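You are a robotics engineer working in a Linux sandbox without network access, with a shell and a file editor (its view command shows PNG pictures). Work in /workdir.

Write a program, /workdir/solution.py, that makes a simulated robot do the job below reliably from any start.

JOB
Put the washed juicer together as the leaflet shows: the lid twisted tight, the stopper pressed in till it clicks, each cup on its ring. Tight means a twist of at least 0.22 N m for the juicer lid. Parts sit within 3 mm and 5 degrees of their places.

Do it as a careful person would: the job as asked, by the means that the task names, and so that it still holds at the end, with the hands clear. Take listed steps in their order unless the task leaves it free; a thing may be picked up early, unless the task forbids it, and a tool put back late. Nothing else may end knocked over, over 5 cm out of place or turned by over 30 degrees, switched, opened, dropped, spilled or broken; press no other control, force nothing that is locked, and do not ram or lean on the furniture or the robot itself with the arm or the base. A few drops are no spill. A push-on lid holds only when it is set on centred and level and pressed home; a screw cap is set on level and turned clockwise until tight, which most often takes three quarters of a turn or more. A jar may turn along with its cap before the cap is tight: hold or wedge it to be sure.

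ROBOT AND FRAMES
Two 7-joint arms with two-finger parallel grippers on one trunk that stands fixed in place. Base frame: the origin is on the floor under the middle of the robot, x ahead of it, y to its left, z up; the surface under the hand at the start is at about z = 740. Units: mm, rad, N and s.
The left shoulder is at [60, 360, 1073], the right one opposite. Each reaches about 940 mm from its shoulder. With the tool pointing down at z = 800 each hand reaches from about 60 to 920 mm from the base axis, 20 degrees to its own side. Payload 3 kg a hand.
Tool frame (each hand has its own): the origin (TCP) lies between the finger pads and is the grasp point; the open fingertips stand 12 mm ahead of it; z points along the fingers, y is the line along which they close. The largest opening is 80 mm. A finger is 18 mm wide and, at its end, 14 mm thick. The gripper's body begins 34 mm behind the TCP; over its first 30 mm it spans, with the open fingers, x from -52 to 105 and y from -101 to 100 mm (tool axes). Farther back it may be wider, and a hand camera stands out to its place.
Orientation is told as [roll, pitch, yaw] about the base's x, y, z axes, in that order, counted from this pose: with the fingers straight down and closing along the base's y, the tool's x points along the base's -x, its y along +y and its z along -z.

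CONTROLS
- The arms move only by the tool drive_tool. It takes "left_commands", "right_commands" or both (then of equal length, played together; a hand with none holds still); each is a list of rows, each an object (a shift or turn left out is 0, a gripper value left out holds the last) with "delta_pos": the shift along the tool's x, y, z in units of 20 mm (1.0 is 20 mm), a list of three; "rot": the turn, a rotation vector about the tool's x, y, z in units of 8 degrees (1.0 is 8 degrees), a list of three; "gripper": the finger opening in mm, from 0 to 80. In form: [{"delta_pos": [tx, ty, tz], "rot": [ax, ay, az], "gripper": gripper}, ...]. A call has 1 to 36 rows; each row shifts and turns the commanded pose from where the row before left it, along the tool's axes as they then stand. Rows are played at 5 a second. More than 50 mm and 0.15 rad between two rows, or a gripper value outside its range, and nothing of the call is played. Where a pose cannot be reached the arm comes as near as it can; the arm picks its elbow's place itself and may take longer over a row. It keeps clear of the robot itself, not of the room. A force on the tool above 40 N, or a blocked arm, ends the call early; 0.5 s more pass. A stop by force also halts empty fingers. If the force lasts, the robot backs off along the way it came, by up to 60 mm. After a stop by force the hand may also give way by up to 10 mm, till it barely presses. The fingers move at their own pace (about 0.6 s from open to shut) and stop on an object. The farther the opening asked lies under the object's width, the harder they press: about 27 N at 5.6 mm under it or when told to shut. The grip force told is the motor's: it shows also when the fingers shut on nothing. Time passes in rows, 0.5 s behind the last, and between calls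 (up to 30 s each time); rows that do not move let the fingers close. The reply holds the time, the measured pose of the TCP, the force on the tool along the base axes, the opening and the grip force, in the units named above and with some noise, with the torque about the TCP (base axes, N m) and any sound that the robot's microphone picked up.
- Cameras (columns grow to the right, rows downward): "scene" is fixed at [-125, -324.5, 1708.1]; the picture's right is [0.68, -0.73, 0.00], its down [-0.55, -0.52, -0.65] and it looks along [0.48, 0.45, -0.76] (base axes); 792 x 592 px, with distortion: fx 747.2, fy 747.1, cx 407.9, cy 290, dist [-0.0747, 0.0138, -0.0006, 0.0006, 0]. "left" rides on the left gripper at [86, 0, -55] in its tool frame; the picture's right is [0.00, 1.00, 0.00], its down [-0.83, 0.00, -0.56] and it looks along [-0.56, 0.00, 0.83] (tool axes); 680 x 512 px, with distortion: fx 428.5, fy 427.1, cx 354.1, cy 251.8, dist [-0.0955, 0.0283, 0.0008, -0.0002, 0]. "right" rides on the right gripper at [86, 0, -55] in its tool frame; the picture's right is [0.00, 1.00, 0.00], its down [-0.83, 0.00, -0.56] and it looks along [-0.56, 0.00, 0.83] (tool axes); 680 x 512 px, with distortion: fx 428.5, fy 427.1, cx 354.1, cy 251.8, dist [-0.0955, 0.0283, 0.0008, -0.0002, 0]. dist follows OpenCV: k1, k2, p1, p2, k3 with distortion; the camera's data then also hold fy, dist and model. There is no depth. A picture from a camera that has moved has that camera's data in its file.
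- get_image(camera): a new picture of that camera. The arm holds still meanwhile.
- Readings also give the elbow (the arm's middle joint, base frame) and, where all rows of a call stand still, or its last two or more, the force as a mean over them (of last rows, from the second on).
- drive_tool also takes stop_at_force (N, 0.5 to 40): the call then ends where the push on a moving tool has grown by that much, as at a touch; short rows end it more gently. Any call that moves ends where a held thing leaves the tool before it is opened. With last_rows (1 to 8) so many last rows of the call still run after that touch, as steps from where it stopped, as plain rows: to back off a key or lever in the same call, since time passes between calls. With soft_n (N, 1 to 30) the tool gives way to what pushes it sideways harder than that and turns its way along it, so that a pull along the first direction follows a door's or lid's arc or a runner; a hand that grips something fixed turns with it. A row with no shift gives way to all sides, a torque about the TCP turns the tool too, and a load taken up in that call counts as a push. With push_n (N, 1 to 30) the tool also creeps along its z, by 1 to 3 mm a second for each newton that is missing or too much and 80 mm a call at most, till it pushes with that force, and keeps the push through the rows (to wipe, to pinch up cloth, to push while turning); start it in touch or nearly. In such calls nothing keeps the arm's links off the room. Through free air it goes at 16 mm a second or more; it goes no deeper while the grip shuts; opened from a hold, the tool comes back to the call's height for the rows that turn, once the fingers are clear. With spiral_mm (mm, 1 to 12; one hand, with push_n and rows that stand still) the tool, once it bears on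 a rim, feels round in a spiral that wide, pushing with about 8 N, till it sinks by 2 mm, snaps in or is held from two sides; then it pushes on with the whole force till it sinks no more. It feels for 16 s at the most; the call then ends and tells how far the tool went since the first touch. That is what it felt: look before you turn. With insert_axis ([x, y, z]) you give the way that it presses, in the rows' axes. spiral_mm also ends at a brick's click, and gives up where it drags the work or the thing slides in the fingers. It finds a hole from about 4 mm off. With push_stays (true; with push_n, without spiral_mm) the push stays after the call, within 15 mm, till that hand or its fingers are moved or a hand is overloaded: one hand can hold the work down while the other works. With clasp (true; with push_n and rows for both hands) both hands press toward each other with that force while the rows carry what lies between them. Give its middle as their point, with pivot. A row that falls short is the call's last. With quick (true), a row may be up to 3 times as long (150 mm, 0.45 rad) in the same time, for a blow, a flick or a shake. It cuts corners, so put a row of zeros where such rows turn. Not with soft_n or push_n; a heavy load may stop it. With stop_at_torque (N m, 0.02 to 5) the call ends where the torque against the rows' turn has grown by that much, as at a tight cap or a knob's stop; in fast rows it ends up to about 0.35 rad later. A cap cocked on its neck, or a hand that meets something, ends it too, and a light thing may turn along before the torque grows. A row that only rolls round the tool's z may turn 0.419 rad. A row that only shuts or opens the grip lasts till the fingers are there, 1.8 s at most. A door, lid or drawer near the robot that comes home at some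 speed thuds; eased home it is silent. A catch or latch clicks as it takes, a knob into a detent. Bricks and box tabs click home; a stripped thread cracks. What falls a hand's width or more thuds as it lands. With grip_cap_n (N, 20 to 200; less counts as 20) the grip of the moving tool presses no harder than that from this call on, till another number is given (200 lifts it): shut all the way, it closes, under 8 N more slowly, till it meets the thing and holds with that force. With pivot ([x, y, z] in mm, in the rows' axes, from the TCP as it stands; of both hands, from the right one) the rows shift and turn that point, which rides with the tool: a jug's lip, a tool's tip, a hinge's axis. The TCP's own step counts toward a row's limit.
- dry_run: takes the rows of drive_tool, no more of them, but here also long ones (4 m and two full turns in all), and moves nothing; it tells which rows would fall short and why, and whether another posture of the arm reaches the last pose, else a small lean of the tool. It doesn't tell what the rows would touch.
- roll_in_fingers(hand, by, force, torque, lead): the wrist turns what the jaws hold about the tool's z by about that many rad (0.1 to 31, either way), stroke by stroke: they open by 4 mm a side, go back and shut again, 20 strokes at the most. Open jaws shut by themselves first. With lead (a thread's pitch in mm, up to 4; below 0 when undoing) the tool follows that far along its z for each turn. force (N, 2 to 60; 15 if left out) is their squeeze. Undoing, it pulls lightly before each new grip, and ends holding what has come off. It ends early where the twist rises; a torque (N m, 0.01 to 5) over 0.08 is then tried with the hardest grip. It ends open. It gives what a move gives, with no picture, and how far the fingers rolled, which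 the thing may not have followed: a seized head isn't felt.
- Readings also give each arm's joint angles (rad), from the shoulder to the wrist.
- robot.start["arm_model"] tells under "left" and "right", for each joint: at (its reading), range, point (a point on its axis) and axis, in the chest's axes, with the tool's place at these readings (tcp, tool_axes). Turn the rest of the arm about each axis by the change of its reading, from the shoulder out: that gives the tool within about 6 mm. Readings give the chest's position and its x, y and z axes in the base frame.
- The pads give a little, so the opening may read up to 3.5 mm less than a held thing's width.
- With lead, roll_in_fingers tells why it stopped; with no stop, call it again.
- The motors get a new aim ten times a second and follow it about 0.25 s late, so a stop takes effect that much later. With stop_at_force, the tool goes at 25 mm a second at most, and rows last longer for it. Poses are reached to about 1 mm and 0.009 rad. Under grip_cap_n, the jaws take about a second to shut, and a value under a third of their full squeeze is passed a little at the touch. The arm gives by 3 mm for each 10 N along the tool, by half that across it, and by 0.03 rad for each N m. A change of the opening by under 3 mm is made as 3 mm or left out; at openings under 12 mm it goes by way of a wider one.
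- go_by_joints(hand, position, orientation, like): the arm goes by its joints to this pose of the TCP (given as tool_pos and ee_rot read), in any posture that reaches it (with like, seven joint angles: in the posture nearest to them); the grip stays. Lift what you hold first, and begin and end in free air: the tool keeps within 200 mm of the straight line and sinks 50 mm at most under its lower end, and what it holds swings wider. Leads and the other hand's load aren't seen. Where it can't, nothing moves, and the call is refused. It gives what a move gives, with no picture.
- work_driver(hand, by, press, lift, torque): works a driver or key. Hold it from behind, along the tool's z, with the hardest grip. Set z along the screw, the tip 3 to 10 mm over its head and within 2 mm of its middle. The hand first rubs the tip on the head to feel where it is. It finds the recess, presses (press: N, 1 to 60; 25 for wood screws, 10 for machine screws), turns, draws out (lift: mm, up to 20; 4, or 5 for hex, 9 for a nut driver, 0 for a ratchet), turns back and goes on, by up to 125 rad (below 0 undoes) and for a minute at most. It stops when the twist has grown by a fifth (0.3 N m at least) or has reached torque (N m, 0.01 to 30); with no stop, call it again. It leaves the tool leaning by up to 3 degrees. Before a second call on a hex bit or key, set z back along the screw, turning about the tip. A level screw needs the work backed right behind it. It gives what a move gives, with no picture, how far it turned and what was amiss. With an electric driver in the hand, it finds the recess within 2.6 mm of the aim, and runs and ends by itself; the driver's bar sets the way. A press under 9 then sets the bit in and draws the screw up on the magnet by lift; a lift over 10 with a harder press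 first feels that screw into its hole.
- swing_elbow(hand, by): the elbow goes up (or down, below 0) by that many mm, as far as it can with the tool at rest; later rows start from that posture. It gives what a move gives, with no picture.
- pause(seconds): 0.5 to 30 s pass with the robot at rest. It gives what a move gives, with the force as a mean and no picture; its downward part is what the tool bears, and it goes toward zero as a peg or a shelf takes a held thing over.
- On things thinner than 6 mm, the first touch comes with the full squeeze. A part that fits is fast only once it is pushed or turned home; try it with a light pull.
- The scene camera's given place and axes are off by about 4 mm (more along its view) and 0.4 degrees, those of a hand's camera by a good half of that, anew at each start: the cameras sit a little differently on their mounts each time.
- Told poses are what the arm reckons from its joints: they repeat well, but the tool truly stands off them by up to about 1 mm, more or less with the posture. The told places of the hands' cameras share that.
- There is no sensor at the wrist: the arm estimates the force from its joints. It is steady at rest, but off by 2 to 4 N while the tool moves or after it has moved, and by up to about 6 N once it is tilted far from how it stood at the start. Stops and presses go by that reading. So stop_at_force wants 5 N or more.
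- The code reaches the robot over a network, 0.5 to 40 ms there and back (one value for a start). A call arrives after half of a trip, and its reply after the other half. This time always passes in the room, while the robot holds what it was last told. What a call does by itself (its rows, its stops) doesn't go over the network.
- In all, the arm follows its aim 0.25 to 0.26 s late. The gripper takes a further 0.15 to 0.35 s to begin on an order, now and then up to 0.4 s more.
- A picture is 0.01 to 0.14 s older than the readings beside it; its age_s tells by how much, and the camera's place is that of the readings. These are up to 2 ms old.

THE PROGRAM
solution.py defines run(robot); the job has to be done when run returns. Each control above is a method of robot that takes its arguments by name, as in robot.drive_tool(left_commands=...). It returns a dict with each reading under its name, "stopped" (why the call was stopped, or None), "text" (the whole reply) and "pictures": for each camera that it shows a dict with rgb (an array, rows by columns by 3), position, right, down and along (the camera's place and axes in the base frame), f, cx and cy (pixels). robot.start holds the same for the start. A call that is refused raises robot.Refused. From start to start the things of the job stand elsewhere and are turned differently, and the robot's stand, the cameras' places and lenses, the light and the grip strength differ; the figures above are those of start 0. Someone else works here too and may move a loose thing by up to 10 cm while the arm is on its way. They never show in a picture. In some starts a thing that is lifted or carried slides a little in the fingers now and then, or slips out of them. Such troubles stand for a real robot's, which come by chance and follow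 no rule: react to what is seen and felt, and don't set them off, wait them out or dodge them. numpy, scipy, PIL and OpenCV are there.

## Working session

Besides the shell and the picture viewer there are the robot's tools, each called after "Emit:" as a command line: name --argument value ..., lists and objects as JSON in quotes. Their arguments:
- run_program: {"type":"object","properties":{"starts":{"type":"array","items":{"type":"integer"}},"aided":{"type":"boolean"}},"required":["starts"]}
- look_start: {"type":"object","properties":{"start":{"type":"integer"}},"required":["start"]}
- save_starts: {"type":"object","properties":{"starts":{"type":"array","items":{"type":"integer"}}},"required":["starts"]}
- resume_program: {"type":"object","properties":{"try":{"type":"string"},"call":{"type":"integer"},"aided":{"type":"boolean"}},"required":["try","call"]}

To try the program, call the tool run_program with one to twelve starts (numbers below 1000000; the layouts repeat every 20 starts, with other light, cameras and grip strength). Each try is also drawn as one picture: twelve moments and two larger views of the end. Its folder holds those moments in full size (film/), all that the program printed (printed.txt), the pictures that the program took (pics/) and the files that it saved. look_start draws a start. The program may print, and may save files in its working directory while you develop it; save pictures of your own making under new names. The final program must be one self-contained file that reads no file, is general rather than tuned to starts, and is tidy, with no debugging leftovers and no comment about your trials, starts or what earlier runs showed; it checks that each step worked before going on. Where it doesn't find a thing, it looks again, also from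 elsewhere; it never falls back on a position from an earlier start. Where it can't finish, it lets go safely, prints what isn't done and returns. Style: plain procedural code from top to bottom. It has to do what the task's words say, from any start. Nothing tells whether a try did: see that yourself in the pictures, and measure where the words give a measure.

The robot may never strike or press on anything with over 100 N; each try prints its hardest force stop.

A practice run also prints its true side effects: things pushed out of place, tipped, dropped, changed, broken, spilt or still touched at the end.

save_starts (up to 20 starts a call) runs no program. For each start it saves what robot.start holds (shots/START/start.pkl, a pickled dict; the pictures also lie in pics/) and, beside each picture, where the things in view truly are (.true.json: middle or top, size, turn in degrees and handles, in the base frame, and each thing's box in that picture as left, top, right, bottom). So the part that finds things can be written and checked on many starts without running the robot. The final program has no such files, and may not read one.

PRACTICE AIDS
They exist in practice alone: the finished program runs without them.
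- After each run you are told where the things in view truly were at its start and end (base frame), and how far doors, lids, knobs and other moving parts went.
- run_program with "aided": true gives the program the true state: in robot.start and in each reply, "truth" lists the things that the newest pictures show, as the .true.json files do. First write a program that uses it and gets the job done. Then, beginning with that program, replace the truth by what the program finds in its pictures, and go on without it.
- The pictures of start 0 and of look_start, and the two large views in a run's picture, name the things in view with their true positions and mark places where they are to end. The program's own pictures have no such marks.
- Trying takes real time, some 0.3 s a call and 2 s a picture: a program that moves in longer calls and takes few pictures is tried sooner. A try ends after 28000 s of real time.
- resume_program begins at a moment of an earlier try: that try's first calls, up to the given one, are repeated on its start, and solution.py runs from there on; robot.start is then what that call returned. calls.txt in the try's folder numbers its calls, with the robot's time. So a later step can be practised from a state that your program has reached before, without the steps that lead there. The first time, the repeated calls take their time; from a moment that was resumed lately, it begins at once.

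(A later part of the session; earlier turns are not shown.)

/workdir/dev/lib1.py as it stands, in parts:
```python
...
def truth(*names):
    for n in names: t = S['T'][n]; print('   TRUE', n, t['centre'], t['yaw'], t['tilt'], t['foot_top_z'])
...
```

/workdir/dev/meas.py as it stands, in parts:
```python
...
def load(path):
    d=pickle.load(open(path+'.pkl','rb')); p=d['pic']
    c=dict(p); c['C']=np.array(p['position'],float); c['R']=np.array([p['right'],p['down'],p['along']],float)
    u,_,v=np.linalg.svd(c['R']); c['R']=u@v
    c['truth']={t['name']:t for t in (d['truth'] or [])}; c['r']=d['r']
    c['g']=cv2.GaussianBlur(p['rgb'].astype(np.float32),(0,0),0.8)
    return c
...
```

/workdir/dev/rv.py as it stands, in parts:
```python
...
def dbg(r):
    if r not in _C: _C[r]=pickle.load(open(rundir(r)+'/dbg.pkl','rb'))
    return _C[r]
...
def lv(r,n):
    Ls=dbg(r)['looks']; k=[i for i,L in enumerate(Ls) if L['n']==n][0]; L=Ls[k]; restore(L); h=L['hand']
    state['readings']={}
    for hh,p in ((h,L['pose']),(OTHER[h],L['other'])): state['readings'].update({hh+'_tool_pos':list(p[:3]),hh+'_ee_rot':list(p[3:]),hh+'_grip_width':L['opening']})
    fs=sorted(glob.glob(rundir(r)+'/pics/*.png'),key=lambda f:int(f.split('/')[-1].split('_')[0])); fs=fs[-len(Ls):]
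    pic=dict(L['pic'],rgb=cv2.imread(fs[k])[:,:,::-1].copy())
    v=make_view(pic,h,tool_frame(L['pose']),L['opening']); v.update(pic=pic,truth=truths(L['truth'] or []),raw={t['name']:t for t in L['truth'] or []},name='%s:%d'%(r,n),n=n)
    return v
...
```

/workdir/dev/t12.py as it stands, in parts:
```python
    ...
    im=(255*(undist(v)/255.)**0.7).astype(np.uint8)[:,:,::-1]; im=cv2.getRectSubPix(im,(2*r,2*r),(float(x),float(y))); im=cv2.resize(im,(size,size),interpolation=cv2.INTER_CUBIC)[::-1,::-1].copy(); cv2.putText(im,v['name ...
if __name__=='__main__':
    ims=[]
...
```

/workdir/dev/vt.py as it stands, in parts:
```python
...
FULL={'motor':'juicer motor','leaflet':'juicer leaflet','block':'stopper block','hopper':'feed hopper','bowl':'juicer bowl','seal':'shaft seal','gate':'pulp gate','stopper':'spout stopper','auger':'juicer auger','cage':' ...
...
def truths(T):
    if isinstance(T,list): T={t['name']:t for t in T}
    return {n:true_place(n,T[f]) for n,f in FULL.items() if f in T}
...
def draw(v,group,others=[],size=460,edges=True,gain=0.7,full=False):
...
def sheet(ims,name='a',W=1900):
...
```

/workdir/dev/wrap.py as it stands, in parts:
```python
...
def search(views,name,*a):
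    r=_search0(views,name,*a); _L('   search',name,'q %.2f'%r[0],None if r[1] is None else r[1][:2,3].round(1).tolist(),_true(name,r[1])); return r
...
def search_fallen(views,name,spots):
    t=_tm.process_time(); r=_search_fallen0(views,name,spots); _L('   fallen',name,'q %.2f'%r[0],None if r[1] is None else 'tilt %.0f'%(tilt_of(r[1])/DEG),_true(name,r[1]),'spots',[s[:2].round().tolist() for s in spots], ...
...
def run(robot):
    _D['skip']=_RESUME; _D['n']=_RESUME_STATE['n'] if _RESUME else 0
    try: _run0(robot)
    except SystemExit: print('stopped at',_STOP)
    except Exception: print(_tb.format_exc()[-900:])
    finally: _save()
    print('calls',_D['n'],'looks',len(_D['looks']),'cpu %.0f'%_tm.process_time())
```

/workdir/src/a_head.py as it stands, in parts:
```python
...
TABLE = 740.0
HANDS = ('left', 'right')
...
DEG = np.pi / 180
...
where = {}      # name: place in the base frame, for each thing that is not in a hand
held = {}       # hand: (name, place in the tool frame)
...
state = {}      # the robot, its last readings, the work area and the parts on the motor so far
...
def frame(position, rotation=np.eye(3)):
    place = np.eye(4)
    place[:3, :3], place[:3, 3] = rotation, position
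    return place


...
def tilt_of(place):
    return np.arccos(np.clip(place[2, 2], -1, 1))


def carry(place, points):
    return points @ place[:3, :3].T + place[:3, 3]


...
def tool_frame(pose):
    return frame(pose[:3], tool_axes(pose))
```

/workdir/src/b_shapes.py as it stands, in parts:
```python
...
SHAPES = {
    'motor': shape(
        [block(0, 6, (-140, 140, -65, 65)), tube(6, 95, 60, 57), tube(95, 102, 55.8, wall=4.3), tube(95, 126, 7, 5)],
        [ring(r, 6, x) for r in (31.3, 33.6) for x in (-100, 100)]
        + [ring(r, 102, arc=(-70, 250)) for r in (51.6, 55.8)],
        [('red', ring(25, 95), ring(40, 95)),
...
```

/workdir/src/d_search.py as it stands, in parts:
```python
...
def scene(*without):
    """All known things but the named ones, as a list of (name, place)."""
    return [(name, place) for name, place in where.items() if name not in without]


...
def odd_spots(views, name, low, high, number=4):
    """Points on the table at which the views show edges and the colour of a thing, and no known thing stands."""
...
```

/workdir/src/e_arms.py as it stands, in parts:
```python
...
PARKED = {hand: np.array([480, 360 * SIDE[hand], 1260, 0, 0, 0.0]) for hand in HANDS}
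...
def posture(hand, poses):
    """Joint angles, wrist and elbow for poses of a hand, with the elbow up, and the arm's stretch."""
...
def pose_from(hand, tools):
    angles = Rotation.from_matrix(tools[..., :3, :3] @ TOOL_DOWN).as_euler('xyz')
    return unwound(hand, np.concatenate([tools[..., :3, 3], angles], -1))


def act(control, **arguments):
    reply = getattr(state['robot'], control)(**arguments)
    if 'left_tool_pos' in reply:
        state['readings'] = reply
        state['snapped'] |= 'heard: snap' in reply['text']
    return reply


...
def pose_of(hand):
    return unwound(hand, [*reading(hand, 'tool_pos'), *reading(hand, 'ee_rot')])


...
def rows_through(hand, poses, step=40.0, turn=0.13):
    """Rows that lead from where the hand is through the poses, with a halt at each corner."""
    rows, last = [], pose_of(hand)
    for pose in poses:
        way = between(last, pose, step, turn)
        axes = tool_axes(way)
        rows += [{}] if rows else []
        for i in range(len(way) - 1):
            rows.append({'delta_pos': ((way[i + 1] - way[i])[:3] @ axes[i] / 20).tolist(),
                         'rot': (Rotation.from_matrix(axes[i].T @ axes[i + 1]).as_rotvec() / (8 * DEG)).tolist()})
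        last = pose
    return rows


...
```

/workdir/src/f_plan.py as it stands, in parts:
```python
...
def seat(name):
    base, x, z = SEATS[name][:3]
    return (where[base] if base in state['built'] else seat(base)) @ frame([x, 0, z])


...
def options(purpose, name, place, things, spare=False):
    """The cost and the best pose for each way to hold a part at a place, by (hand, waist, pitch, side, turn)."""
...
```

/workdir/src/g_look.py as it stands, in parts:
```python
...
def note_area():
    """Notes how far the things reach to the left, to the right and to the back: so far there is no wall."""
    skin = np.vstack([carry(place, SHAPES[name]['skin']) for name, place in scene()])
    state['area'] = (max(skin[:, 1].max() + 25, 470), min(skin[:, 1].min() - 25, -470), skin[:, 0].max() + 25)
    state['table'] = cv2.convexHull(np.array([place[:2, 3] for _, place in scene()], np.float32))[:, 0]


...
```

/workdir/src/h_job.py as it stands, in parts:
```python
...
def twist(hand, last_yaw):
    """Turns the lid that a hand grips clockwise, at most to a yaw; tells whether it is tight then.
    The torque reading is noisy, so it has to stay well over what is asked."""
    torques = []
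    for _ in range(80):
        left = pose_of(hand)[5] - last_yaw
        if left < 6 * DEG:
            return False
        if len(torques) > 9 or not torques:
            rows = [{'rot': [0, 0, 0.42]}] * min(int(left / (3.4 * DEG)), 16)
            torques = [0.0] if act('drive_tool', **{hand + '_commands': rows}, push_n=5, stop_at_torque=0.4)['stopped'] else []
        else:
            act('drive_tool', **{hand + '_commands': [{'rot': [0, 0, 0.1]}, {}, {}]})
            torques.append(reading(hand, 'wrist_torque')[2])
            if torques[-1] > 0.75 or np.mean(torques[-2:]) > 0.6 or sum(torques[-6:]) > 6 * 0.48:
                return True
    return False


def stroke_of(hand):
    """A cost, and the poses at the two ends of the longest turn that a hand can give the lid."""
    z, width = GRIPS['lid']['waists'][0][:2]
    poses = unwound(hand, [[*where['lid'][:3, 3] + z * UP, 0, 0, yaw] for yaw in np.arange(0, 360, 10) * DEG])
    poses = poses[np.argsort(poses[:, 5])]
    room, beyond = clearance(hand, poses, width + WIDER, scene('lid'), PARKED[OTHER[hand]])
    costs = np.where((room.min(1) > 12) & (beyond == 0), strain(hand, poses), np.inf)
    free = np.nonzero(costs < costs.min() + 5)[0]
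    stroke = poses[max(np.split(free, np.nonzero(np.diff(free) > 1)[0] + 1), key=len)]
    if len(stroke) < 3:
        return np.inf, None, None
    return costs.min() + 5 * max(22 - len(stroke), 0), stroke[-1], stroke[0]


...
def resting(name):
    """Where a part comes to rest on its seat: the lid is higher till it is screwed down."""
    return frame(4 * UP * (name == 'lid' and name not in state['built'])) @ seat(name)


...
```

```bash
cd /workdir && cat dev/wrap.py dev/build.py dev/ed.py dev/rv.py dev/t7.py dev/pl.py dev/slips.py dev/lg.sh; ls runs data | head -150
```

```text
# ================= development wrapper
import pickle as _pk, copy as _cp, time as _tm, traceback as _tb
_FULL={'motor':'juicer motor','leaflet':'juicer leaflet','block':'stopper block','hopper':'feed hopper','bowl':'juicer bowl','seal':'shaft seal','gate':'pulp gate','stopper':'spout stopper','auger':'juicer auger','cage':'sweeper cage','strainer':'juice strainer','lid':'juicer lid','pulp cup':'pulp cup','pusher':'food pusher','juice cup':'juice cup'}
_D=dict(T={},n=0,looks=[],log=open('log.txt','w'),snaps={})
def _L(*a): print('%4d %6.1f'%(_D['n'],state['readings'].get('time',0)),*a,file=_D['log'],flush=True)
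def _snap(): return _cp.deepcopy(dict(where=where,held=held,mount=mount,state={k:v for k,v in state.items() if k not in('robot','readings')}))
def _act(control,**k):
    _D['n']+=1
    r=_act0(control,**k)
    for t in r.get('truth') or []: _D['T'][t['name']]=dict(t,n=_D['n'])
    if control=='get_image':
        h=k['camera']; p=r['pictures'][h]
        _D['looks'].append(dict(n=_D['n'],hand=h,pose=pose_of(h),opening=reading(h,'grip_width'),pic={a:b for a,b in p.items() if a!='rgb'},truth=r.get('truth'),other=pose_of(OTHER[h]),**_snap()))
    else:
        ex=' | '.join(l for l in r['text'].split('\n') if not l.startswith(('time','left_','right_','chest','left joints','right joints','truth')))
        for h in HANDS:
            if h+'_commands' in k or k.get('hand')==h:
                p=pose_of(h); _L('     .',h[0],len(k.get(h+'_commands',[])),p[:3].round(1).tolist(),(p[3:]/DEG).round(1).tolist(),'F',r[h+'_ft_force'],'Tz',r[h+'_wrist_torque'][2],'w',r[h+'_grip_width'],r[h+'_finger_force'],'el',round(np.linalg.norm(r[h+'_elbow']-posture(h,p)[2])),ex[:150])
    return r
_act0=act; act=_act
_in_reach0=in_reach
def in_reach(h,p):
    _D['n']+=1; r=_in_reach0(h,p)
    if not r: _L('   dry run refused',h,[q.round(1).tolist() for q in p])
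    return r
def _true(name,place):
    t=_D['T'].get(_FULL.get(name))
    if not t or place is None: return ''
    c=carry(place,np.array([-2.7,-3.3,0] if name=='bowl' else [0,0,0.])+SHAPES[name]['height']/2*UP); per=SHAPES[name]['period']
    return 'ERR %s yaw %.1f truetilt %s age %d'%((c-t['centre']).round(1).tolist(),wrap(yaw_of(place)-t['yaw']*DEG,per)/DEG if per else 0,t['tilt'],_D['n']-t['n'])
_best_fit0=best_fit
def best_fit(view,name,place,spreads,pivot=None):
    r=_best_fit0(view,name,place,spreads,pivot)
    _L('   fit',name,'q %.2f'%r[0],'moved',(r[1]-place)[:3,3].round(1).tolist(),'yaw %.1f'%(wrap(yaw_of(r[1])-yaw_of(place))/DEG),'tilt %.1f'%(tilt_of(r[1])/DEG),_true(name,r[1]))
    return r
_search0=search
def search(views,name,*a):
    r=_search0(views,name,*a); _L('   search',name,'q %.2f'%r[0],None if r[1] is None else r[1][:2,3].round(1).tolist(),_true(name,r[1])); return r
_search_fallen0=search_fallen
def search_fallen(views,name,spots):
    t=_tm.process_time(); r=_search_fallen0(views,name,spots); _L('   fallen',name,'q %.2f'%r[0],None if r[1] is None else 'tilt %.0f'%(tilt_of(r[1])/DEG),_true(name,r[1]),'spots',[s[:2].round().tolist() for s in spots],'cpu %.0f'%(_tm.process_time()-t)); return r
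def _trace(fn):
    f=globals()[fn]
    def g(*a,**k):
        _L(fn,*[x for x in a if isinstance(x,(str,tuple))])
        try: return f(*a,**k)
        except Trouble as e: _L('!!!',fn,e); raise
    g.__name__=fn; globals()[fn]=g
for _f in _TRACE: _trace(_f)
_persist0=persist
def _save(): _pk.dump(dict(looks=_D['looks'],snaps=_D['snaps']),open('dbg.pkl','wb'))
def persist(step,*a):
    tag=' '.join([step.__name__,*a])
    if _D.get('skip'):
        if tag!=_D['skip']: return True
        _D['skip']=None; s=_RESUME_STATE; where.update(s['where']); held.update(s['held']); mount.update(s['mount']); state.update(s['state']); state.setdefault('blocked',[])
        if 'left_tool_pos' not in state['readings']: act('pause',seconds=0.5)
    if tag==_STOP: raise SystemExit
    _D['snaps'][tag]=dict(_snap(),n=_D['n']); _L('=====',tag,'cpu %.0f'%_tm.process_time())
    r=_persist0(step,*a); _save(); return r
_run0=run
def run(robot):
    _D['skip']=_RESUME; _D['n']=_RESUME_STATE['n'] if _RESUME else 0
    try: _run0(robot)
    except SystemExit: print('stopped at',_STOP)
    except Exception: print(_tb.format_exc()[-900:])
    finally: _save()
    print('calls',_D['n'],'looks',len(_D['looks']),'cpu %.0f'%_tm.process_time())
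"""build.py [final] | [stop=TAG] [resume=RUN:TAG]"""
import sys,glob,pickle
src=''.join(open(f).read() for f in sorted(glob.glob('/workdir/src/[a-z]_*.py')))
o=dict(a.split('=',1) for a in sys.argv[1:] if '=' in a)
if 'final' not in sys.argv:
    src+="\n_TRACE=[f for f in 'take set_aside move_on_table line_up lower turn_in_auger twist reach_for let_go press_seal check_seated touch_top recover find travel stand_up'.split() if f in globals()]\n_STOP=%r\n"%o.get('stop')
    if 'resume' in o:
        run,tag=o['resume'].split(':'); d=glob.glob('/workdir/runs/%s*'%run)[0]; s=pickle.load(open(d+'/dbg.pkl','rb'))['snaps'][tag]
        src+='import pickle\n_RESUME=%r\n_RESUME_STATE=pickle.loads(%r)\n'%(tag,pickle.dumps(s)); print('resume',d,'call',s['n'])
    else: src+='_RESUME=None\n'
    src+=open('/workdir/dev/wrap.py').read()
open('/workdir/solution.py','w').write(src.rstrip()+'\n'); compile(src,'s','exec'); print(len(src.split('\n')),'lines')
def sub(f,a,b):
    import glob
    f=glob.glob('/workdir/src/%s_*.py'%f[0])[0]
    s=open(f).read(); assert s.count(a)==1,(f,a,s.count(a)); open(f,'w').write(s.replace(a,b))
def func(f,name,new):
    import glob,re
    f=glob.glob('/workdir/src/%s_*.py'%f[0])[0]
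    s=open(f).read(); m=re.search(r'^def %s\(.*?(?=^\S|\Z)'%name,s.replace('\ndef %s('%name,'\ndef %s('%name),re.S|re.M)
    i=s.index('def %s('%name) if s.startswith('def %s('%name) else s.index('\ndef %s('%name)+1
    m=re.search(r'\n\n\n|\n*\Z',s[i:]); j=i+m.start()
    open(f,'w').write(s[:i]+new.strip('\n')+s[j:])
"""views from a logged run"""
import vt
from vt import *
exec(''.join(open(f).read() for f in sorted(glob.glob('/workdir/src/[e-z]_*.py'))), vars(vt))
from vt import *
_C={}
def rundir(r): return glob.glob('/workdir/runs/%s*'%r)[0]
def dbg(r):
    if r not in _C: _C[r]=pickle.load(open(rundir(r)+'/dbg.pkl','rb'))
    return _C[r]
def restore(L):
    import copy
    where.clear(); where.update(copy.deepcopy(L['where'])); held.clear(); held.update(copy.deepcopy(L['held'])); mount.clear(); mount.update(L['mount']); state.update(copy.deepcopy(L['state']))
def lv(r,n):
    Ls=dbg(r)['looks']; k=[i for i,L in enumerate(Ls) if L['n']==n][0]; L=Ls[k]; restore(L); h=L['hand']
    state['readings']={}
    for hh,p in ((h,L['pose']),(OTHER[h],L['other'])): state['readings'].update({hh+'_tool_pos':list(p[:3]),hh+'_ee_rot':list(p[3:]),hh+'_grip_width':L['opening']})
    fs=sorted(glob.glob(rundir(r)+'/pics/*.png'),key=lambda f:int(f.split('/')[-1].split('_')[0])); fs=fs[-len(Ls):]
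    pic=dict(L['pic'],rgb=cv2.imread(fs[k])[:,:,::-1].copy())
    v=make_view(pic,h,tool_frame(L['pose']),L['opening']); v.update(pic=pic,truth=truths(L['truth'] or []),raw={t['name']:t for t in L['truth'] or []},name='%s:%d'%(r,n),n=n)
    return v
def show(v,name,size=460,place=None,**k):
    if place is None: place=v['tool']@held[v['hand']][1] if v['hand'] in held and held[v['hand']][0]==name else where[name]
    return draw(v,[(name,place)],surroundings(name),size,**k)
def plain(v,size=620):
    im=(255*(undist(v)/255.)**0.75).astype(np.uint8)[::-1,::-1,::-1]; im=cv2.resize(im,None,fx=size/680,fy=size/680); cv2.putText(im,v['name'],(3,14),0,0.5,(0,255,255),1); return im
from pl import *
def explain(hand,goal):
    start, opening, load = pose_of(hand), reading(hand, 'grip_width'), held.get(hand)
    ends, stuck_out = clearance(hand, np.array([start, goal]), opening, scene(), pose_of(OTHER[hand]), load)
    names=['table','arm']+[n for n,_ in scene()]; msgs=[]
    for z in (930,1050):
        a, b = moved(start, (z - start[2]) * UP), moved(goal, (z - goal[2]) * UP); way=[a,b]
        legs = [between(start, way[0], 15, 1), np.vstack([between(p, q, 15, 0.12) for p, q in zip(way, way[1:])]), between(way[-1], goal, 15, 1)]
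        poses=np.vstack(legs); leg=np.repeat([0,1,2],list(map(len,legs)))
        st=strain(hand,poses); m='z%d'%z
        if not np.isfinite(st[len(legs[0]):]).all():
            k=np.nonzero(~np.isfinite(st))[0][-1]; j,_,_,sx=posture(hand,poses[k]); m+=' strain leg%d %s %d'%(leg[k],j.round(1).tolist(),sx)
        d=abs(np.diff(posture(hand, poses)[0], axis=0))
        if d.max()>0.6: m+=' jump j%d leg%d'%(d.max(0).argmax(),leg[d.max(1).argmax()])
        room, beyond = clearance(hand, poses, opening, scene(), pose_of(OTHER[hand]), load)
        needed = np.repeat([np.minimum(ends[0], 2) - 1.5, 0 * ends[0] + 12, np.minimum(ends[1], 2) - 1.5], list(map(len, legs)), 0)
        if (room<needed).any():
            i,j=np.unravel_index((room-needed).argmin(),room.shape); m+=' room %s leg%d %.0f'%(names[j],leg[i],room[i,j])
        if beyond.max() >= stuck_out.max() + 8: m+=' beyond %d leg%d'%(beyond.max(),leg[beyond.argmax()])
        msgs.append(m)
    return '\n      NOWAY %s %s->%s %s\n'%(hand,np.append(start[:3],start[4:]/DEG).round().astype(int).tolist(),np.append(goal[:3],goal[4:]/DEG).round().astype(int).tolist(),msgs)
def go(h,goal,w):
    state['readings'][h+'_grip_width']=w; goal=unwound(h,goal)
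    way=next(routes(h,goal),None); r=explain(h,goal) if way is None else ''; sethand(h,goal,w)
    return r

def take(name,key,a):
    h=key[0]; o=OTHER[h]; r=''
    if abs(pose_of(o)[2]-1260)>1: r+=go(o,PARKED[o],40)
    r+=go(h,way_for('take',name,a)[0],GRIPS[name]['wide']); held[h]=(name,np.linalg.inv(tool_frame(a))@where.pop(name)); sethand(h,moved(a,30*UP),0)
    return r
def put(name,h,b,purpose):
    way=way_for(purpose,name,b); r=go(h,way[0],20); del held[h]; sethand(h,way[0],40)
    return r
for s in map(int,sys.argv[1:]):
    setup(s); t=time.time(); out=[]
    def relay(name,tag):
        takes=options('take',name,where[name],scene(name),True); key=cheapest(takes)
        if not key: out.append('%s!NORELAY %s'%(tag,name)); return
        r=take(name,key,takes[key][1]); place,b=plan_to_leave(key[0]); r+=put(name,key[0],b,'leave'); where[name]=place
        out.append('%s(%s %s%d c%d->%s)%s'%(tag,name,key[0][0],key[1],takes[key][0],place[:2,3].round().astype(int).tolist(),r))
    for later in SEATS:
        now,then=[options('take',later,where[later],th,True) for th in (scene(later),scene_at(later))]
        if now and (not then or then[cheapest(then)][0]>now[cheapest(now)][0]+200): relay(later,'EARLY')
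    for name in SEATS:
        for k in range(2):
            takes,seats=options('take',name,where[name],scene(name)),options('seat',name,seat(name),scene(name)); key=cheapest(takes,seats)
            if k: break
            if key:
                sp=options('take',name,where[name],scene(name),True)
                if not sp or takes[key][0]<sp[cheapest(sp)][0]+150: break
            relay(name,'RELAY')
        if not key: out.append('!FAIL %s %d %d'%(name,len(takes),len(seats)))
        else:
            r=take(name,key,takes[key][1])+put(name,key[0],seats[key][1],'seat')
            out.append('%s:%s%d'%(name[:3],key[0][0],takes[key][0])+r)
        where[name]=seat(name); state['built'].append(name)
    print(s,' '.join(out),'%.0fs'%(time.time()-t),flush=True)
import vt
from vt import *
exec(''.join(open(f).read() for f in sorted(glob.glob('/workdir/src/[e-f]_*.py'))), vars(vt))
from vt import *
def setup(s):
    m,w=pickle.load(open('/workdir/data/%d/cal.pkl'%s,'rb')); where.clear(); where.update(w); held.clear()
    T=truths(pickle.load(open('/workdir/data/%d/truth.pkl'%s,'rb')))
    for n in T:
        if n not in where or np.linalg.norm((where[n]-T[n])[:2,3])>30 and n!='leaflet': where[n]=T[n]
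    state.update(built=['motor'],failed=[],readings={})
    for h in HANDS: sethand(h,[480,360*SIDE[h],1260,0,0,0],80)
    skin=np.vstack([carry(P,SHAPES[n]['skin']) for n,P in scene()])
    state['area']=(max(skin[:,1].max()+25,470),min(skin[:,1].min()-25,-470),skin[:,0].max()+25)
    state['table']=cv2.convexHull(np.array([P[:2,3] for n,P in scene()],np.float32))[:,0]
def sethand(h,p,w): state['readings'].update({h+'_tool_pos':list(p[:3]),h+'_ee_rot':list(p[3:]),h+'_grip_width':w})
def why(hand,name,place,things,purpose,pitches=None,top=3):
    hold, period = GRIPS[name], SHAPES[name]['period']
    out=[]
    for pitch in pitches or [hold['pitch']]:
        for side in (1,-1) if hold['out'] else (0,):
            for turn in range(0,360,15):
                pose = np.array([*place[:3, 3] + hold['z'] * UP, 0, pitch * DEG, yaw_of(place) + turn * DEG])
                pose = unwound(hand, moved(pose, side * hold['out'] * tool_axes(pose)[:, 1]))
                way = way_to_take(pose) if purpose == 'take' else way_to_put(name, pose, purpose == 'seat')
                ways=np.vstack([np.linspace(way[0], way[-2], 3), np.linspace(way[-2], pose, 5)[1:], moved(way[0], 50 * UP)])
                op=hold['wide'] if purpose == 'take' else hold['loose']
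                th=things+[(name,place)]
                room,b=clearance(hand,ways,op,th,PARKED[OTHER[hand]])
                names=['table','arm']+[n for n,_ in th]
                i,j=np.unravel_index(room.argmin(),room.shape)
                c,r=balls(hand,ways[i:i+1],op)
                bi=-1
                if j>1: bi=(gap(th[j-2][0],local(th[j-2][1],c[0]))-r).argmin()
                out.append((room.min()-(0 if np.isfinite(strain(hand,ways).max()) else 100),'%s p%d s%d yaw%d: %s step%d ball%d room %.1f strain %.0f'%(hand[0],pitch,side,pose[5]/DEG,names[j],i,bi,room.min(),strain(hand,ways).max())))
    for o in sorted(out,reverse=True)[:top]: print('    ',name,purpose,o[1])
def topview(k=0.8):
    im=np.full((int(820*k),int(1250*k),3),255,np.uint8)
    for n,P in scene():
        for p in carry(P,SHAPES[n]['skin']): cv2.circle(im,(int((750-p[1])*k),int((1050-p[0])*k)),1,(int(min(255,p[2]-740)),100,200),-1)
        cv2.putText(im,n,(int((750-P[1,3])*k),int((1050-P[0,3])*k)),0,0.4,(0,0,0),1)
    return im
"""true place of the load in the tool, at each look; and odd grip readings"""
from rv import *
import re
for r in sorted(os.path.basename(d) for x in sys.argv[1].split(',') for d in glob.glob('/workdir/runs/%s*'%x)):
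    if not os.path.exists(rundir(r)+'/dbg.pkl'): continue
    last=None; out=[]
    for l in dbg(r)['looks']:
        if l['hand'] in l['held'] and l['truth']:
            n=l['held'][l['hand']][0]; t={t['name']:t for t in l['truth']}.get(FULL[n])
            if t:
                dz=l['pose'][2]-(t['centre'][2]-SHAPES[n]['height']/2)-GRIPS[n]['z']
                if last is None or last[0]!=n or abs(last[1]-dz)>1.5 or abs(last[2]-t['tilt'])>1:
                    if abs(dz)>1.6 or t['tilt']>2: out.append('%s@%d dz %.1f tilt %d;'%(n,l['n'],dz,t['tilt']))
                    last=(n,dz,t['tilt'])
    print(r,*out)
    for ln in open(rundir(r)+'/log.txt'):
        if 'left the tool' in ln or 'is not in the' in ln and ' take ' in ln or 'thud' in ln or 'crack' in ln: print('   ',re.sub(r'F \[.*?\] Tz \S+|j3 \S+|; the commanded.*','',ln.strip())[:170])
#!/bin/bash
# lg.sh run from to : log lines by call number
awk -v a=$2 -v b=$3 '$1>=a && $1<=b' /workdir/runs/$1*/log.txt | sed -e 's/: the force on the tool changed.*/ FORCE/' -e 's/truetilt/tt/' -e 's/, /,/g' -e 's/  */ /g' | cut -c1-${4:-170}
data:
20
21
22
23
24
25
26
27
28
29
30
31
32
33
34
35
36
37
38
39

runs:
002_start3
003_start0
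004_start0
005_start0
006_start0
007_start0
008_start0
009_start20
009_start21
009_start22
009_start23
010_start24
010_start25
010_start26
010_start27
010_start28
010_start29
010_start30
010_start31
011_start32
011_start33
011_start34
011_start35
011_start36
011_start37
011_start38
011_start39
012_start0
013_start0
014_start0
015_start0
016_start20
016_start28
017_start21
017_start23
017_start28
018_start28
019_start28
020_start40
020_start42
020_start44
020_start45
020_start52
020_start57
021_start44
022_start57
023_start44
```

View /workdir/start0/pics/000_scene.png

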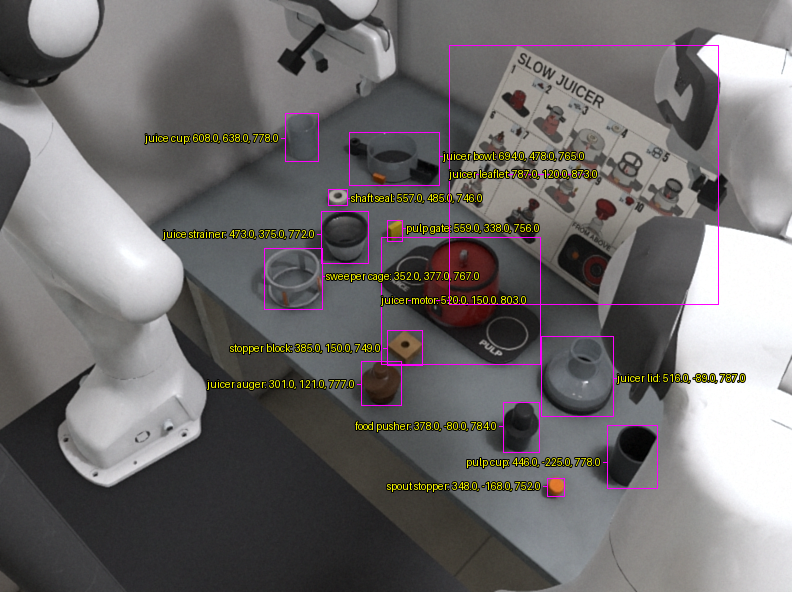

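```bash
cd /workdir/dev && cat vt.py && cat > fake.py <<'EOF'
"""runs the real flow on a kinematic stand-in with perfect vision; python fake.py layouts"""
import vt,sys,time,traceback
from vt import *
exec(''.join(open(f).read() for f in sorted(glob.glob('/workdir/src/[e-z]_*.py'))), vars(vt))
from vt import *
G=vars(vt)
class Fake:
    class Refused(Exception): pass
    def __init__(s):
        s.T={h:tool_frame(PARKED[h]) for h in HANDS}; s.w={h:80. for h in HANDS}; s.n=0; s.rows=0; s.start=s.reply(); s.turned=0
    def reply(s,stopped=None,text=''):
        r=dict(stopped=stopped,text=text)
        for h in HANDS:
            p=pose_from(h,s.T[h]); r.update({h+'_tool_pos':list(p[:3]),h+'_ee_rot':list(p[3:]),h+'_grip_width':s.w[h],h+'_finger_force':20,h+'_elbow':posture(h,p)[2],h+'_ft_force':[0,0,0],h+'_wrist_torque':[0,0,1.0 if getattr(s,'turned',0)>184*DEG else 0]})
        return r
    def pause(s,**k): return s.reply()
    def swing_elbow(s,**k): return s.reply()
    def dry_run(s,**k): return dict(text='')
    def drive_tool(s,**k):
        s.n+=1
        for h in HANDS:
            for row in k.get(h+'_commands',[]):
                s.rows+=1
                s.T[h]=s.T[h]@frame(20*np.array(row.get('delta_pos',[0,0,0.])),Rotation.from_rotvec(8*DEG*np.array(row.get('rot',[0,0,0.]))).as_matrix())
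                if 'gripper' in row: s.w[h]=max(row['gripper'],OUT.get('width',0) if row['gripper']<33 and OUT.get('taking') else 0)
                if 'stop_at_torque' in k:
                    s.turned+=8*DEG*row['rot'][2]
                    if s.turned>184*DEG: return s.reply('torque')
        return s.reply(text='heard: snap')
OUT={}
def patch(name,f): old=G[name]; G[name]=f; return old
patch('look',lambda h:dict(tool=tool_frame(pose_of(h)),hand=h))
patch('best_fit',lambda v,n,p,s,pv=None:(0.9,p.copy()))
_take=patch('take',None)
def take(name,key,pose):
    OUT.update(taking=True,width=key[1][1]-1)
    takes=options('take',name,where[name],scene(name),OUT.get('spare',False))
    LOG.append('%s:%s%d'%(name[:3],key[0][0],takes[key][0] if key in takes else -1))
    try: _take(name,key,pose)
    finally: OUT['taking']=False
G['take']=take
_mot=patch('move_on_table',None)
def mot(name):
    OUT['spare']=True; LOG.append('RELAY(')
    try: _mot(name)
    finally: OUT['spare']=False
    LOG.append('->%s)'%where[name][:2,3].round().astype(int).tolist() if name in where else '?)')
G['move_on_table']=mot
_feel=patch('feel',None)
def feel(hand,pose,step=5.0,force=6.0):
    left=_feel(hand,pose,step,force)
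    if hand in held:
        name,inside=held[hand]; P=state['robot'].T[hand]@inside; low=carry(P,SHAPES[name]['skin'])[:,2].min()
        floor=resting(name)[2,3] if np.linalg.norm((P-seat(name))[:2,3])<5 else TABLE
        if low<floor: state['robot'].T[hand][2,3]+=floor-low; act('pause'); return floor-low
    return left
G['feel']=feel
_tt=patch('touch_top',None)
def tt(*a): _tt(*a); return 0
G['touch_top']=tt
_stroke=patch('stroke_of',None)
def stroke(h):
    r=_stroke(h); OUT['stroke '+h]='%s%d/%d'%(h[0],r[0],(r[1][5]-r[2][5])/DEG) if r[0]<np.inf else h[0]+'-'; return r
G['stroke_of']=stroke
def setup(s):
    m,w=pickle.load(open('/workdir/data/%d/cal.pkl'%s,'rb')); where.clear(); where.update(w); held.clear()
    T=truths(pickle.load(open('/workdir/data/%d/truth.pkl'%s,'rb')))
    for n in T:
        if n not in where or np.linalg.norm((where[n]-T[n])[:2,3])>30 and n!='leaflet': where[n]=T[n]
    note_area()
LOG=[]
G['print']=lambda *a:LOG.append('[%s]'%' '.join(map(str,a)))
if __name__=='__main__':
  for s in map(int,sys.argv[1:]):
    LOG.clear(); t=time.time(); G['survey']=lambda:setup(s); r=Fake()
    try: run(r)
    except Exception: LOG.append(traceback.format_exc()[-700:])
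    print(s,' '.join(LOG),OUT.get('stroke left'),OUT.get('stroke right'),'rows',r.rows,'%.0fs'%(time.time()-t),flush=True)
EOF
export OMP_NUM_THREADS=1 OPENBLAS_NUM_THREADS=1; python build.py; python fake.py 20 21
```

```text
import sys, glob, pickle, time, os
import numpy as np, cv2
exec(''.join(open(f).read() for f in sorted(glob.glob('/workdir/src/[a-d]_*.py'))), globals())
FULL={'motor':'juicer motor','leaflet':'juicer leaflet','block':'stopper block','hopper':'feed hopper','bowl':'juicer bowl','seal':'shaft seal','gate':'pulp gate','stopper':'spout stopper','auger':'juicer auger','cage':'sweeper cage','strainer':'juice strainer','lid':'juicer lid','pulp cup':'pulp cup','pusher':'food pusher','juice cup':'juice cup'}
def true_place(n,t):
    T=upright([t['centre'][0],t['centre'][1],t['foot_top_z'][0]],t['yaw']*DEG)
    if n=='bowl': T[:3,3]=carry(T,np.array([2.7,3.3,0]))
    return T
def truths(T):
    if isinstance(T,list): T={t['name']:t for t in T}
    return {n:true_place(n,T[f]) for n,f in FULL.items() if f in T}
def loadview(path,hand=None,told=False):
    d=pickle.load(open(path+'.pkl','rb')); p=d['pic']; r=d['r'] or {}
    C=np.array(p['position'],float); R=np.array([p['right'],p['down'],p['along']],float); u,_,v=np.linalg.svd(R); cam=frame(C,(u@v).T)
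    if hand is None:
        hand=min(HANDS,key=lambda h:np.linalg.norm(np.array(r[h+'_tool_pos'])-C))
    if hand+'_tool_pos' in r and not told: tool=tool_frame(np.array(list(r[hand+'_tool_pos'])+list(r[hand+'_ee_rot'])))
    else: tool=cam@np.linalg.inv(LENS)
    v=make_view(p,hand,tool,r.get(hand+'_grip_width',80)); v['pic']=p; v['truth']=truths(d['truth'] or []); v['name']=path.split('/')[-1]; v['told']=cam; v['r']=r
    return v
def undist(v):
    p=v['pic']; return cv2.undistort(p['rgb'],v['lens'],np.array(p['dist']))
def draw(v,group,others=[],size=460,edges=True,gain=0.7,full=False):
    m=expected(v,group,others,np.zeros(3)); im=(255*(undist(v)/255.)**gain).astype(np.uint8)[:,:,::-1]
    pts=m['pixels']
    if len(pts)==0 or full: lo=np.zeros(2,int); hi=v['size']
    else: lo=np.maximum(pts.min(0)-14,0).astype(int); hi=np.minimum(pts.max(0)+14,v['size']).astype(int)
    k=size/max(hi-lo)
    im=cv2.resize(im[lo[1]:hi[1],lo[0]:hi[0]],None,fx=k,fy=k,interpolation=cv2.INTER_CUBIC)
    if edges:
        for p in ((v['points']-lo+.5)*k).astype(int):
            if 0<=p[0]<im.shape[1] and 0<=p[1]<im.shape[0]: im[p[1],p[0]]=(255,255,0)
    if len(pts):
        ap=misses(m,np.zeros((1,6)))[1][0]/m['slack']
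        for p,a in zip((pts-lo+.5)*k-.5,ap): cv2.circle(im,(int(p[0]*8),int(p[1]*8)),9,(0,255,0) if a<1.2 else (255,0,255),-1,cv2.LINE_AA,3)
    im=im[::-1,::-1].copy(); cv2.putText(im,v['name'],(3,14),0,0.5,(0,255,255),1)
    return im
def sheet(ims,name='a',W=1900):
    rows=[];cur=[];w=0
    for i in ims:
        if w+i.shape[1]>W and cur: rows.append(cur);cur=[];w=0
        cur.append(i);w+=i.shape[1]
    rows.append(cur)
    W=max(sum(i.shape[1] for i in r) for r in rows)
    out=np.zeros((sum(max(i.shape[0] for i in r) for r in rows),W,3),np.uint8);y=0
    for r in rows:
        x=0
        for i in r: out[y:y+i.shape[0],x:x+i.shape[1]]=i;x+=i.shape[1]
        y+=max(i.shape[0] for i in r)
    cv2.imwrite('/workdir/pics/'+name+'.png',out)
def mount0():
    m=pickle.load(open('/workdir/dev/mount0.pkl','rb'))
    for h in HANDS:
        a=np.array([m[h[0]+str(i)] for i in range(6)]); mount[h]=frame(a[:3],Rotation.from_rotvec(-a[3:]/1000).as_matrix())
1684 lines
20 bow:l6 sea:l53 cag:l83 str:l26 aug:l74 lid:l22 RELAY( gat:l12 ->[502, -75]) gat:r28 sto:l104 hop:r6 pus:l18 pul:r35 jui:l39 [The juicer is put together.] l0/280 r0/270 rows 1404 8s
21 bow:l5 sea:l68 cag:l72 str:l32 aug:l73 lid:r6 RELAY( gat:l5 ->[377, -78]) gat:r33 sto:l139 hop:r26 pus:l24 pul:r35 jui:l38 [The juicer is put together.] l0/270 r0/280 rows 1646 7s
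```

```bash
cd /workdir/dev && export OMP_NUM_THREADS=1 OPENBLAS_NUM_THREADS=1; (python fake.py $(seq 22 30) > /tmp/f1.txt 2>&1 &  python fake.py $(seq 31 39) > /tmp/f2.txt 2>&1; wait); cat /tmp/f1.txt /tmp/f2.txt | sed 's/\[The juicer is put together.\]/OK/'
```

```text
22 bow:l9 sea:l294 cag:l10 str:l12 aug:l24 lid:r6 RELAY( gat:r16 ->[516, -61]) gat:r32 sto:l73 hop:r12 pus:r13 pul:r41 jui:l43 OK l0/269 r4/280 rows 1477 6s
23 bow:l7 sea:r67 cag:l49 str:l30 aug:r45 lid:r46 gat:r20 sto:l29 hop:r9 pus:r18 pul:r38 jui:l38 OK l0/280 r0/270 rows 1350 6s
24 bow:l6 sea:l73 cag:l17 str:l24 aug:r44 lid:r6 RELAY( gat:l16 ->[368, -90]) gat:r28 sto:r23 hop:r7 pus:r32 pul:r35 jui:l48 OK l0/280 r0/270 rows 1479 8s
25 RELAY( gat:r374 ->[442, -142]) bow:l5 sea:r79 cag:l9 str:l18 aug:l24 lid:r6 gat:r33 sto:l32 hop:r7 pus:r38 pul:r36 jui:l35 OK l0/270 r0/270 rows 1523 7s
26 RELAY( gat:r10 ->[440, 228]) bow:l9 sea:r154 cag:r22 str:l52 aug:r50 lid:r6 gat:r112 sto:l31 hop:r39 pus:r45 pul:r35 jui:l38 OK l0/270 r0/270 rows 1525 7s
27 bow:l9 sea:l65 cag:r50 str:l34 RELAY( aug:r94 ->[346, -116]) aug:l49 lid:r6 RELAY( gat:r40 ->[546, -191]) gat:r28 RELAY( sto:l297 ->[496, 284]) sto:l29 hop:r19 pus:r25 pul:r35 jui:l38 OK l0/280 r0/270 rows 1640 9s
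28 bow:l10 sea:l79 cag:l12 str:l37 aug:l27 lid:r6 gat:r90 sto:l25 hop:r8 pus:l49 pul:r35 jui:l36 OK l0/270 r25/270 rows 1371 5s
29 bow:l31 sea:l47 cag:l9 str:l20 aug:l47 lid:r6 gat:r101 sto:l19 hop:r48 pus:l145 pul:r40 jui:l41 OK l0/280 r68/270 rows 1442 5s
30 RELAY( gat:r322 ->[386, -346]) bow:l9 sea:r78 cag:l77 str:l79 aug:l39 lid:r12 gat:r93 sto:l34 hop:l52 pus:r20 pul:r38 jui:l38 OK l0/270 r0/270 rows 1544 6s
31 bow:l9 sea:r67 cag:l50 str:l55 aug:r71 lid:r6 RELAY( gat:l48 ->[420, 172]) gat:r65 sto:l42 hop:r9 pus:r15 pul:r35 jui:l38 OK l0/270 r0/270 rows 1464 9s
32 RELAY( bow:l159 ->[792, 399]) bow:l8 sea:l53 cag:l10 str:l22 aug:l158 RELAY( lid:r9 ->[592, 149]) lid:l6 gat:r36 RELAY( sto:r15 ->[567, -51]) sto:l28 RELAY( hop:r6 ->[542, -51]) hop:l7 pus:l55 pul:r50 jui:l47 OK l0/270 r- rows 1722 13s
33 bow:l9 sea:r170 cag:l23 str:l64 aug:r35 lid:r9 gat:r80 RELAY( sto:r162 ->[355, 117]) sto:l44 hop:r25 pus:r7 pul:r37 jui:l35 OK l0/270 r0/270 rows 1527 7s
34 bow:l6 sea:l70 cag:l37 str:l25 aug:r38 lid:r6 RELAY( gat:l24 ->[444, 108]) gat:r38 sto:l25 hop:r7 pus:r37 pul:r37 jui:l80 OK l0/280 r0/270 rows 1462 6s
35 bow:l16 sea:r38 cag:l79 str:l33 aug:r73 lid:r12 RELAY( gat:r21 ->[491, -184]) gat:r28 sto:l40 hop:r15 pus:l12 pul:r35 jui:l43 OK l0/270 r0/270 rows 1545 6s
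36 bow:l7 sea:r95 cag:l21 str:l7 aug:r40 lid:r6 gat:r35 sto:l60 hop:r22 pus:r19 pul:r36 jui:l35 OK l0/270 r0/270 rows 1397 5s
37 bow:l13 sea:l88 cag:l9 str:l18 aug:r47 lid:r6 RELAY( gat:r17 ->[487, -106]) gat:l34 sto:r106 hop:r50 pus:r7 pul:r36 RELAY( jui:l23 ->[437, -131]) jui:r38 OK l0/280 r0/270 rows 1549 7s
38 bow:l10 sea:l46 cag:l40 str:r30 aug:r27 lid:r6 gat:r32 sto:l51 hop:r9 pus:r34 pul:r35 jui:l41 OK l0/269 r0/270 rows 1339 5s
39 bow:l14 sea:l91 cag:l29 str:l76 aug:r70 lid:r6 RELAY( gat:r53 ->[442, -158]) gat:r33 sto:l19 hop:r11 pus:l10 pul:r38 jui:l39 OK l0/270 r0/270 rows 1435 6s
```

```bash
cd /workdir/dev && export OMP_NUM_THREADS=1 OPENBLAS_NUM_THREADS=1; cat > t14.py <<'EOF'
from rv import *
ims=[]
for r,ns,name in (('020_start57',(220,223,226),'auger'),('020_start45',(272,275),'gate')):
    print([L['n'] for L in dbg(r)['looks'] if abs(L['n']-ns[0])<20])
    vs=[lv(r,n) for n in ns]
    where.pop(name,None)
    t=[v['raw'][FULL[name]] for v in vs if FULL[name] in v['raw']][0]; print(t['centre'],t['tilt'],t['yaw'])
    c=np.array(t['centre'][:2])+[40,-30]
    t0=time.time(); sp=odd_spots(vs,name,c-170,c+170); print([s.round().tolist() for s in sp],time.time()-t0)
    q,P=search_fallen(vs,name,sp); print(name,q,carry(P,SHAPES[name]['middle']).round(1),tilt_of(P)/DEG,time.time()-t0)
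    q2,P2=search(vs,name,c-170,c+170); print('upright',q2,None if P2 is None else P2[:3,3])
    ims+=[draw(v,[(name,P)],scene(name),300) for v in vs]
sheet(ims,W=1600)
EOF
python t14.py
```

```text
[201, 207, 210, 220, 223, 226, 232, 235, 238]
[422.0, -284.0, 767.0] 78 135.0
[[424.0, -280.0, 740.0], [424.0, -312.0, 740.0], [412.0, -252.0, 740.0], [396.0, -292.0, 740.0]] 0.018430471420288086
auger 0.36526420675979193 [ 421.8 -285.   767.5] 78.23861587692247 4.893307685852051
upright 0.22115981170158253 [ 424.66735843 -272.21720725  739.73081759]
[254, 268, 272, 275, 282, 286, 290]
[453.0, -147.0, 753.0] 90 36.0
[[455.0, -139.0, 740.0], [415.0, -167.0, 740.0], [439.0, -139.0, 740.0], [467.0, -151.0, 740.0]] 0.008941173553466797
gate 0.7179803684221788 [ 453.8 -146.3  754.8] 90.18735052334583 4.898238897323608
upright 0.3902036822738149 [ 466.05188792 -138.33531651  741.16576372]
```

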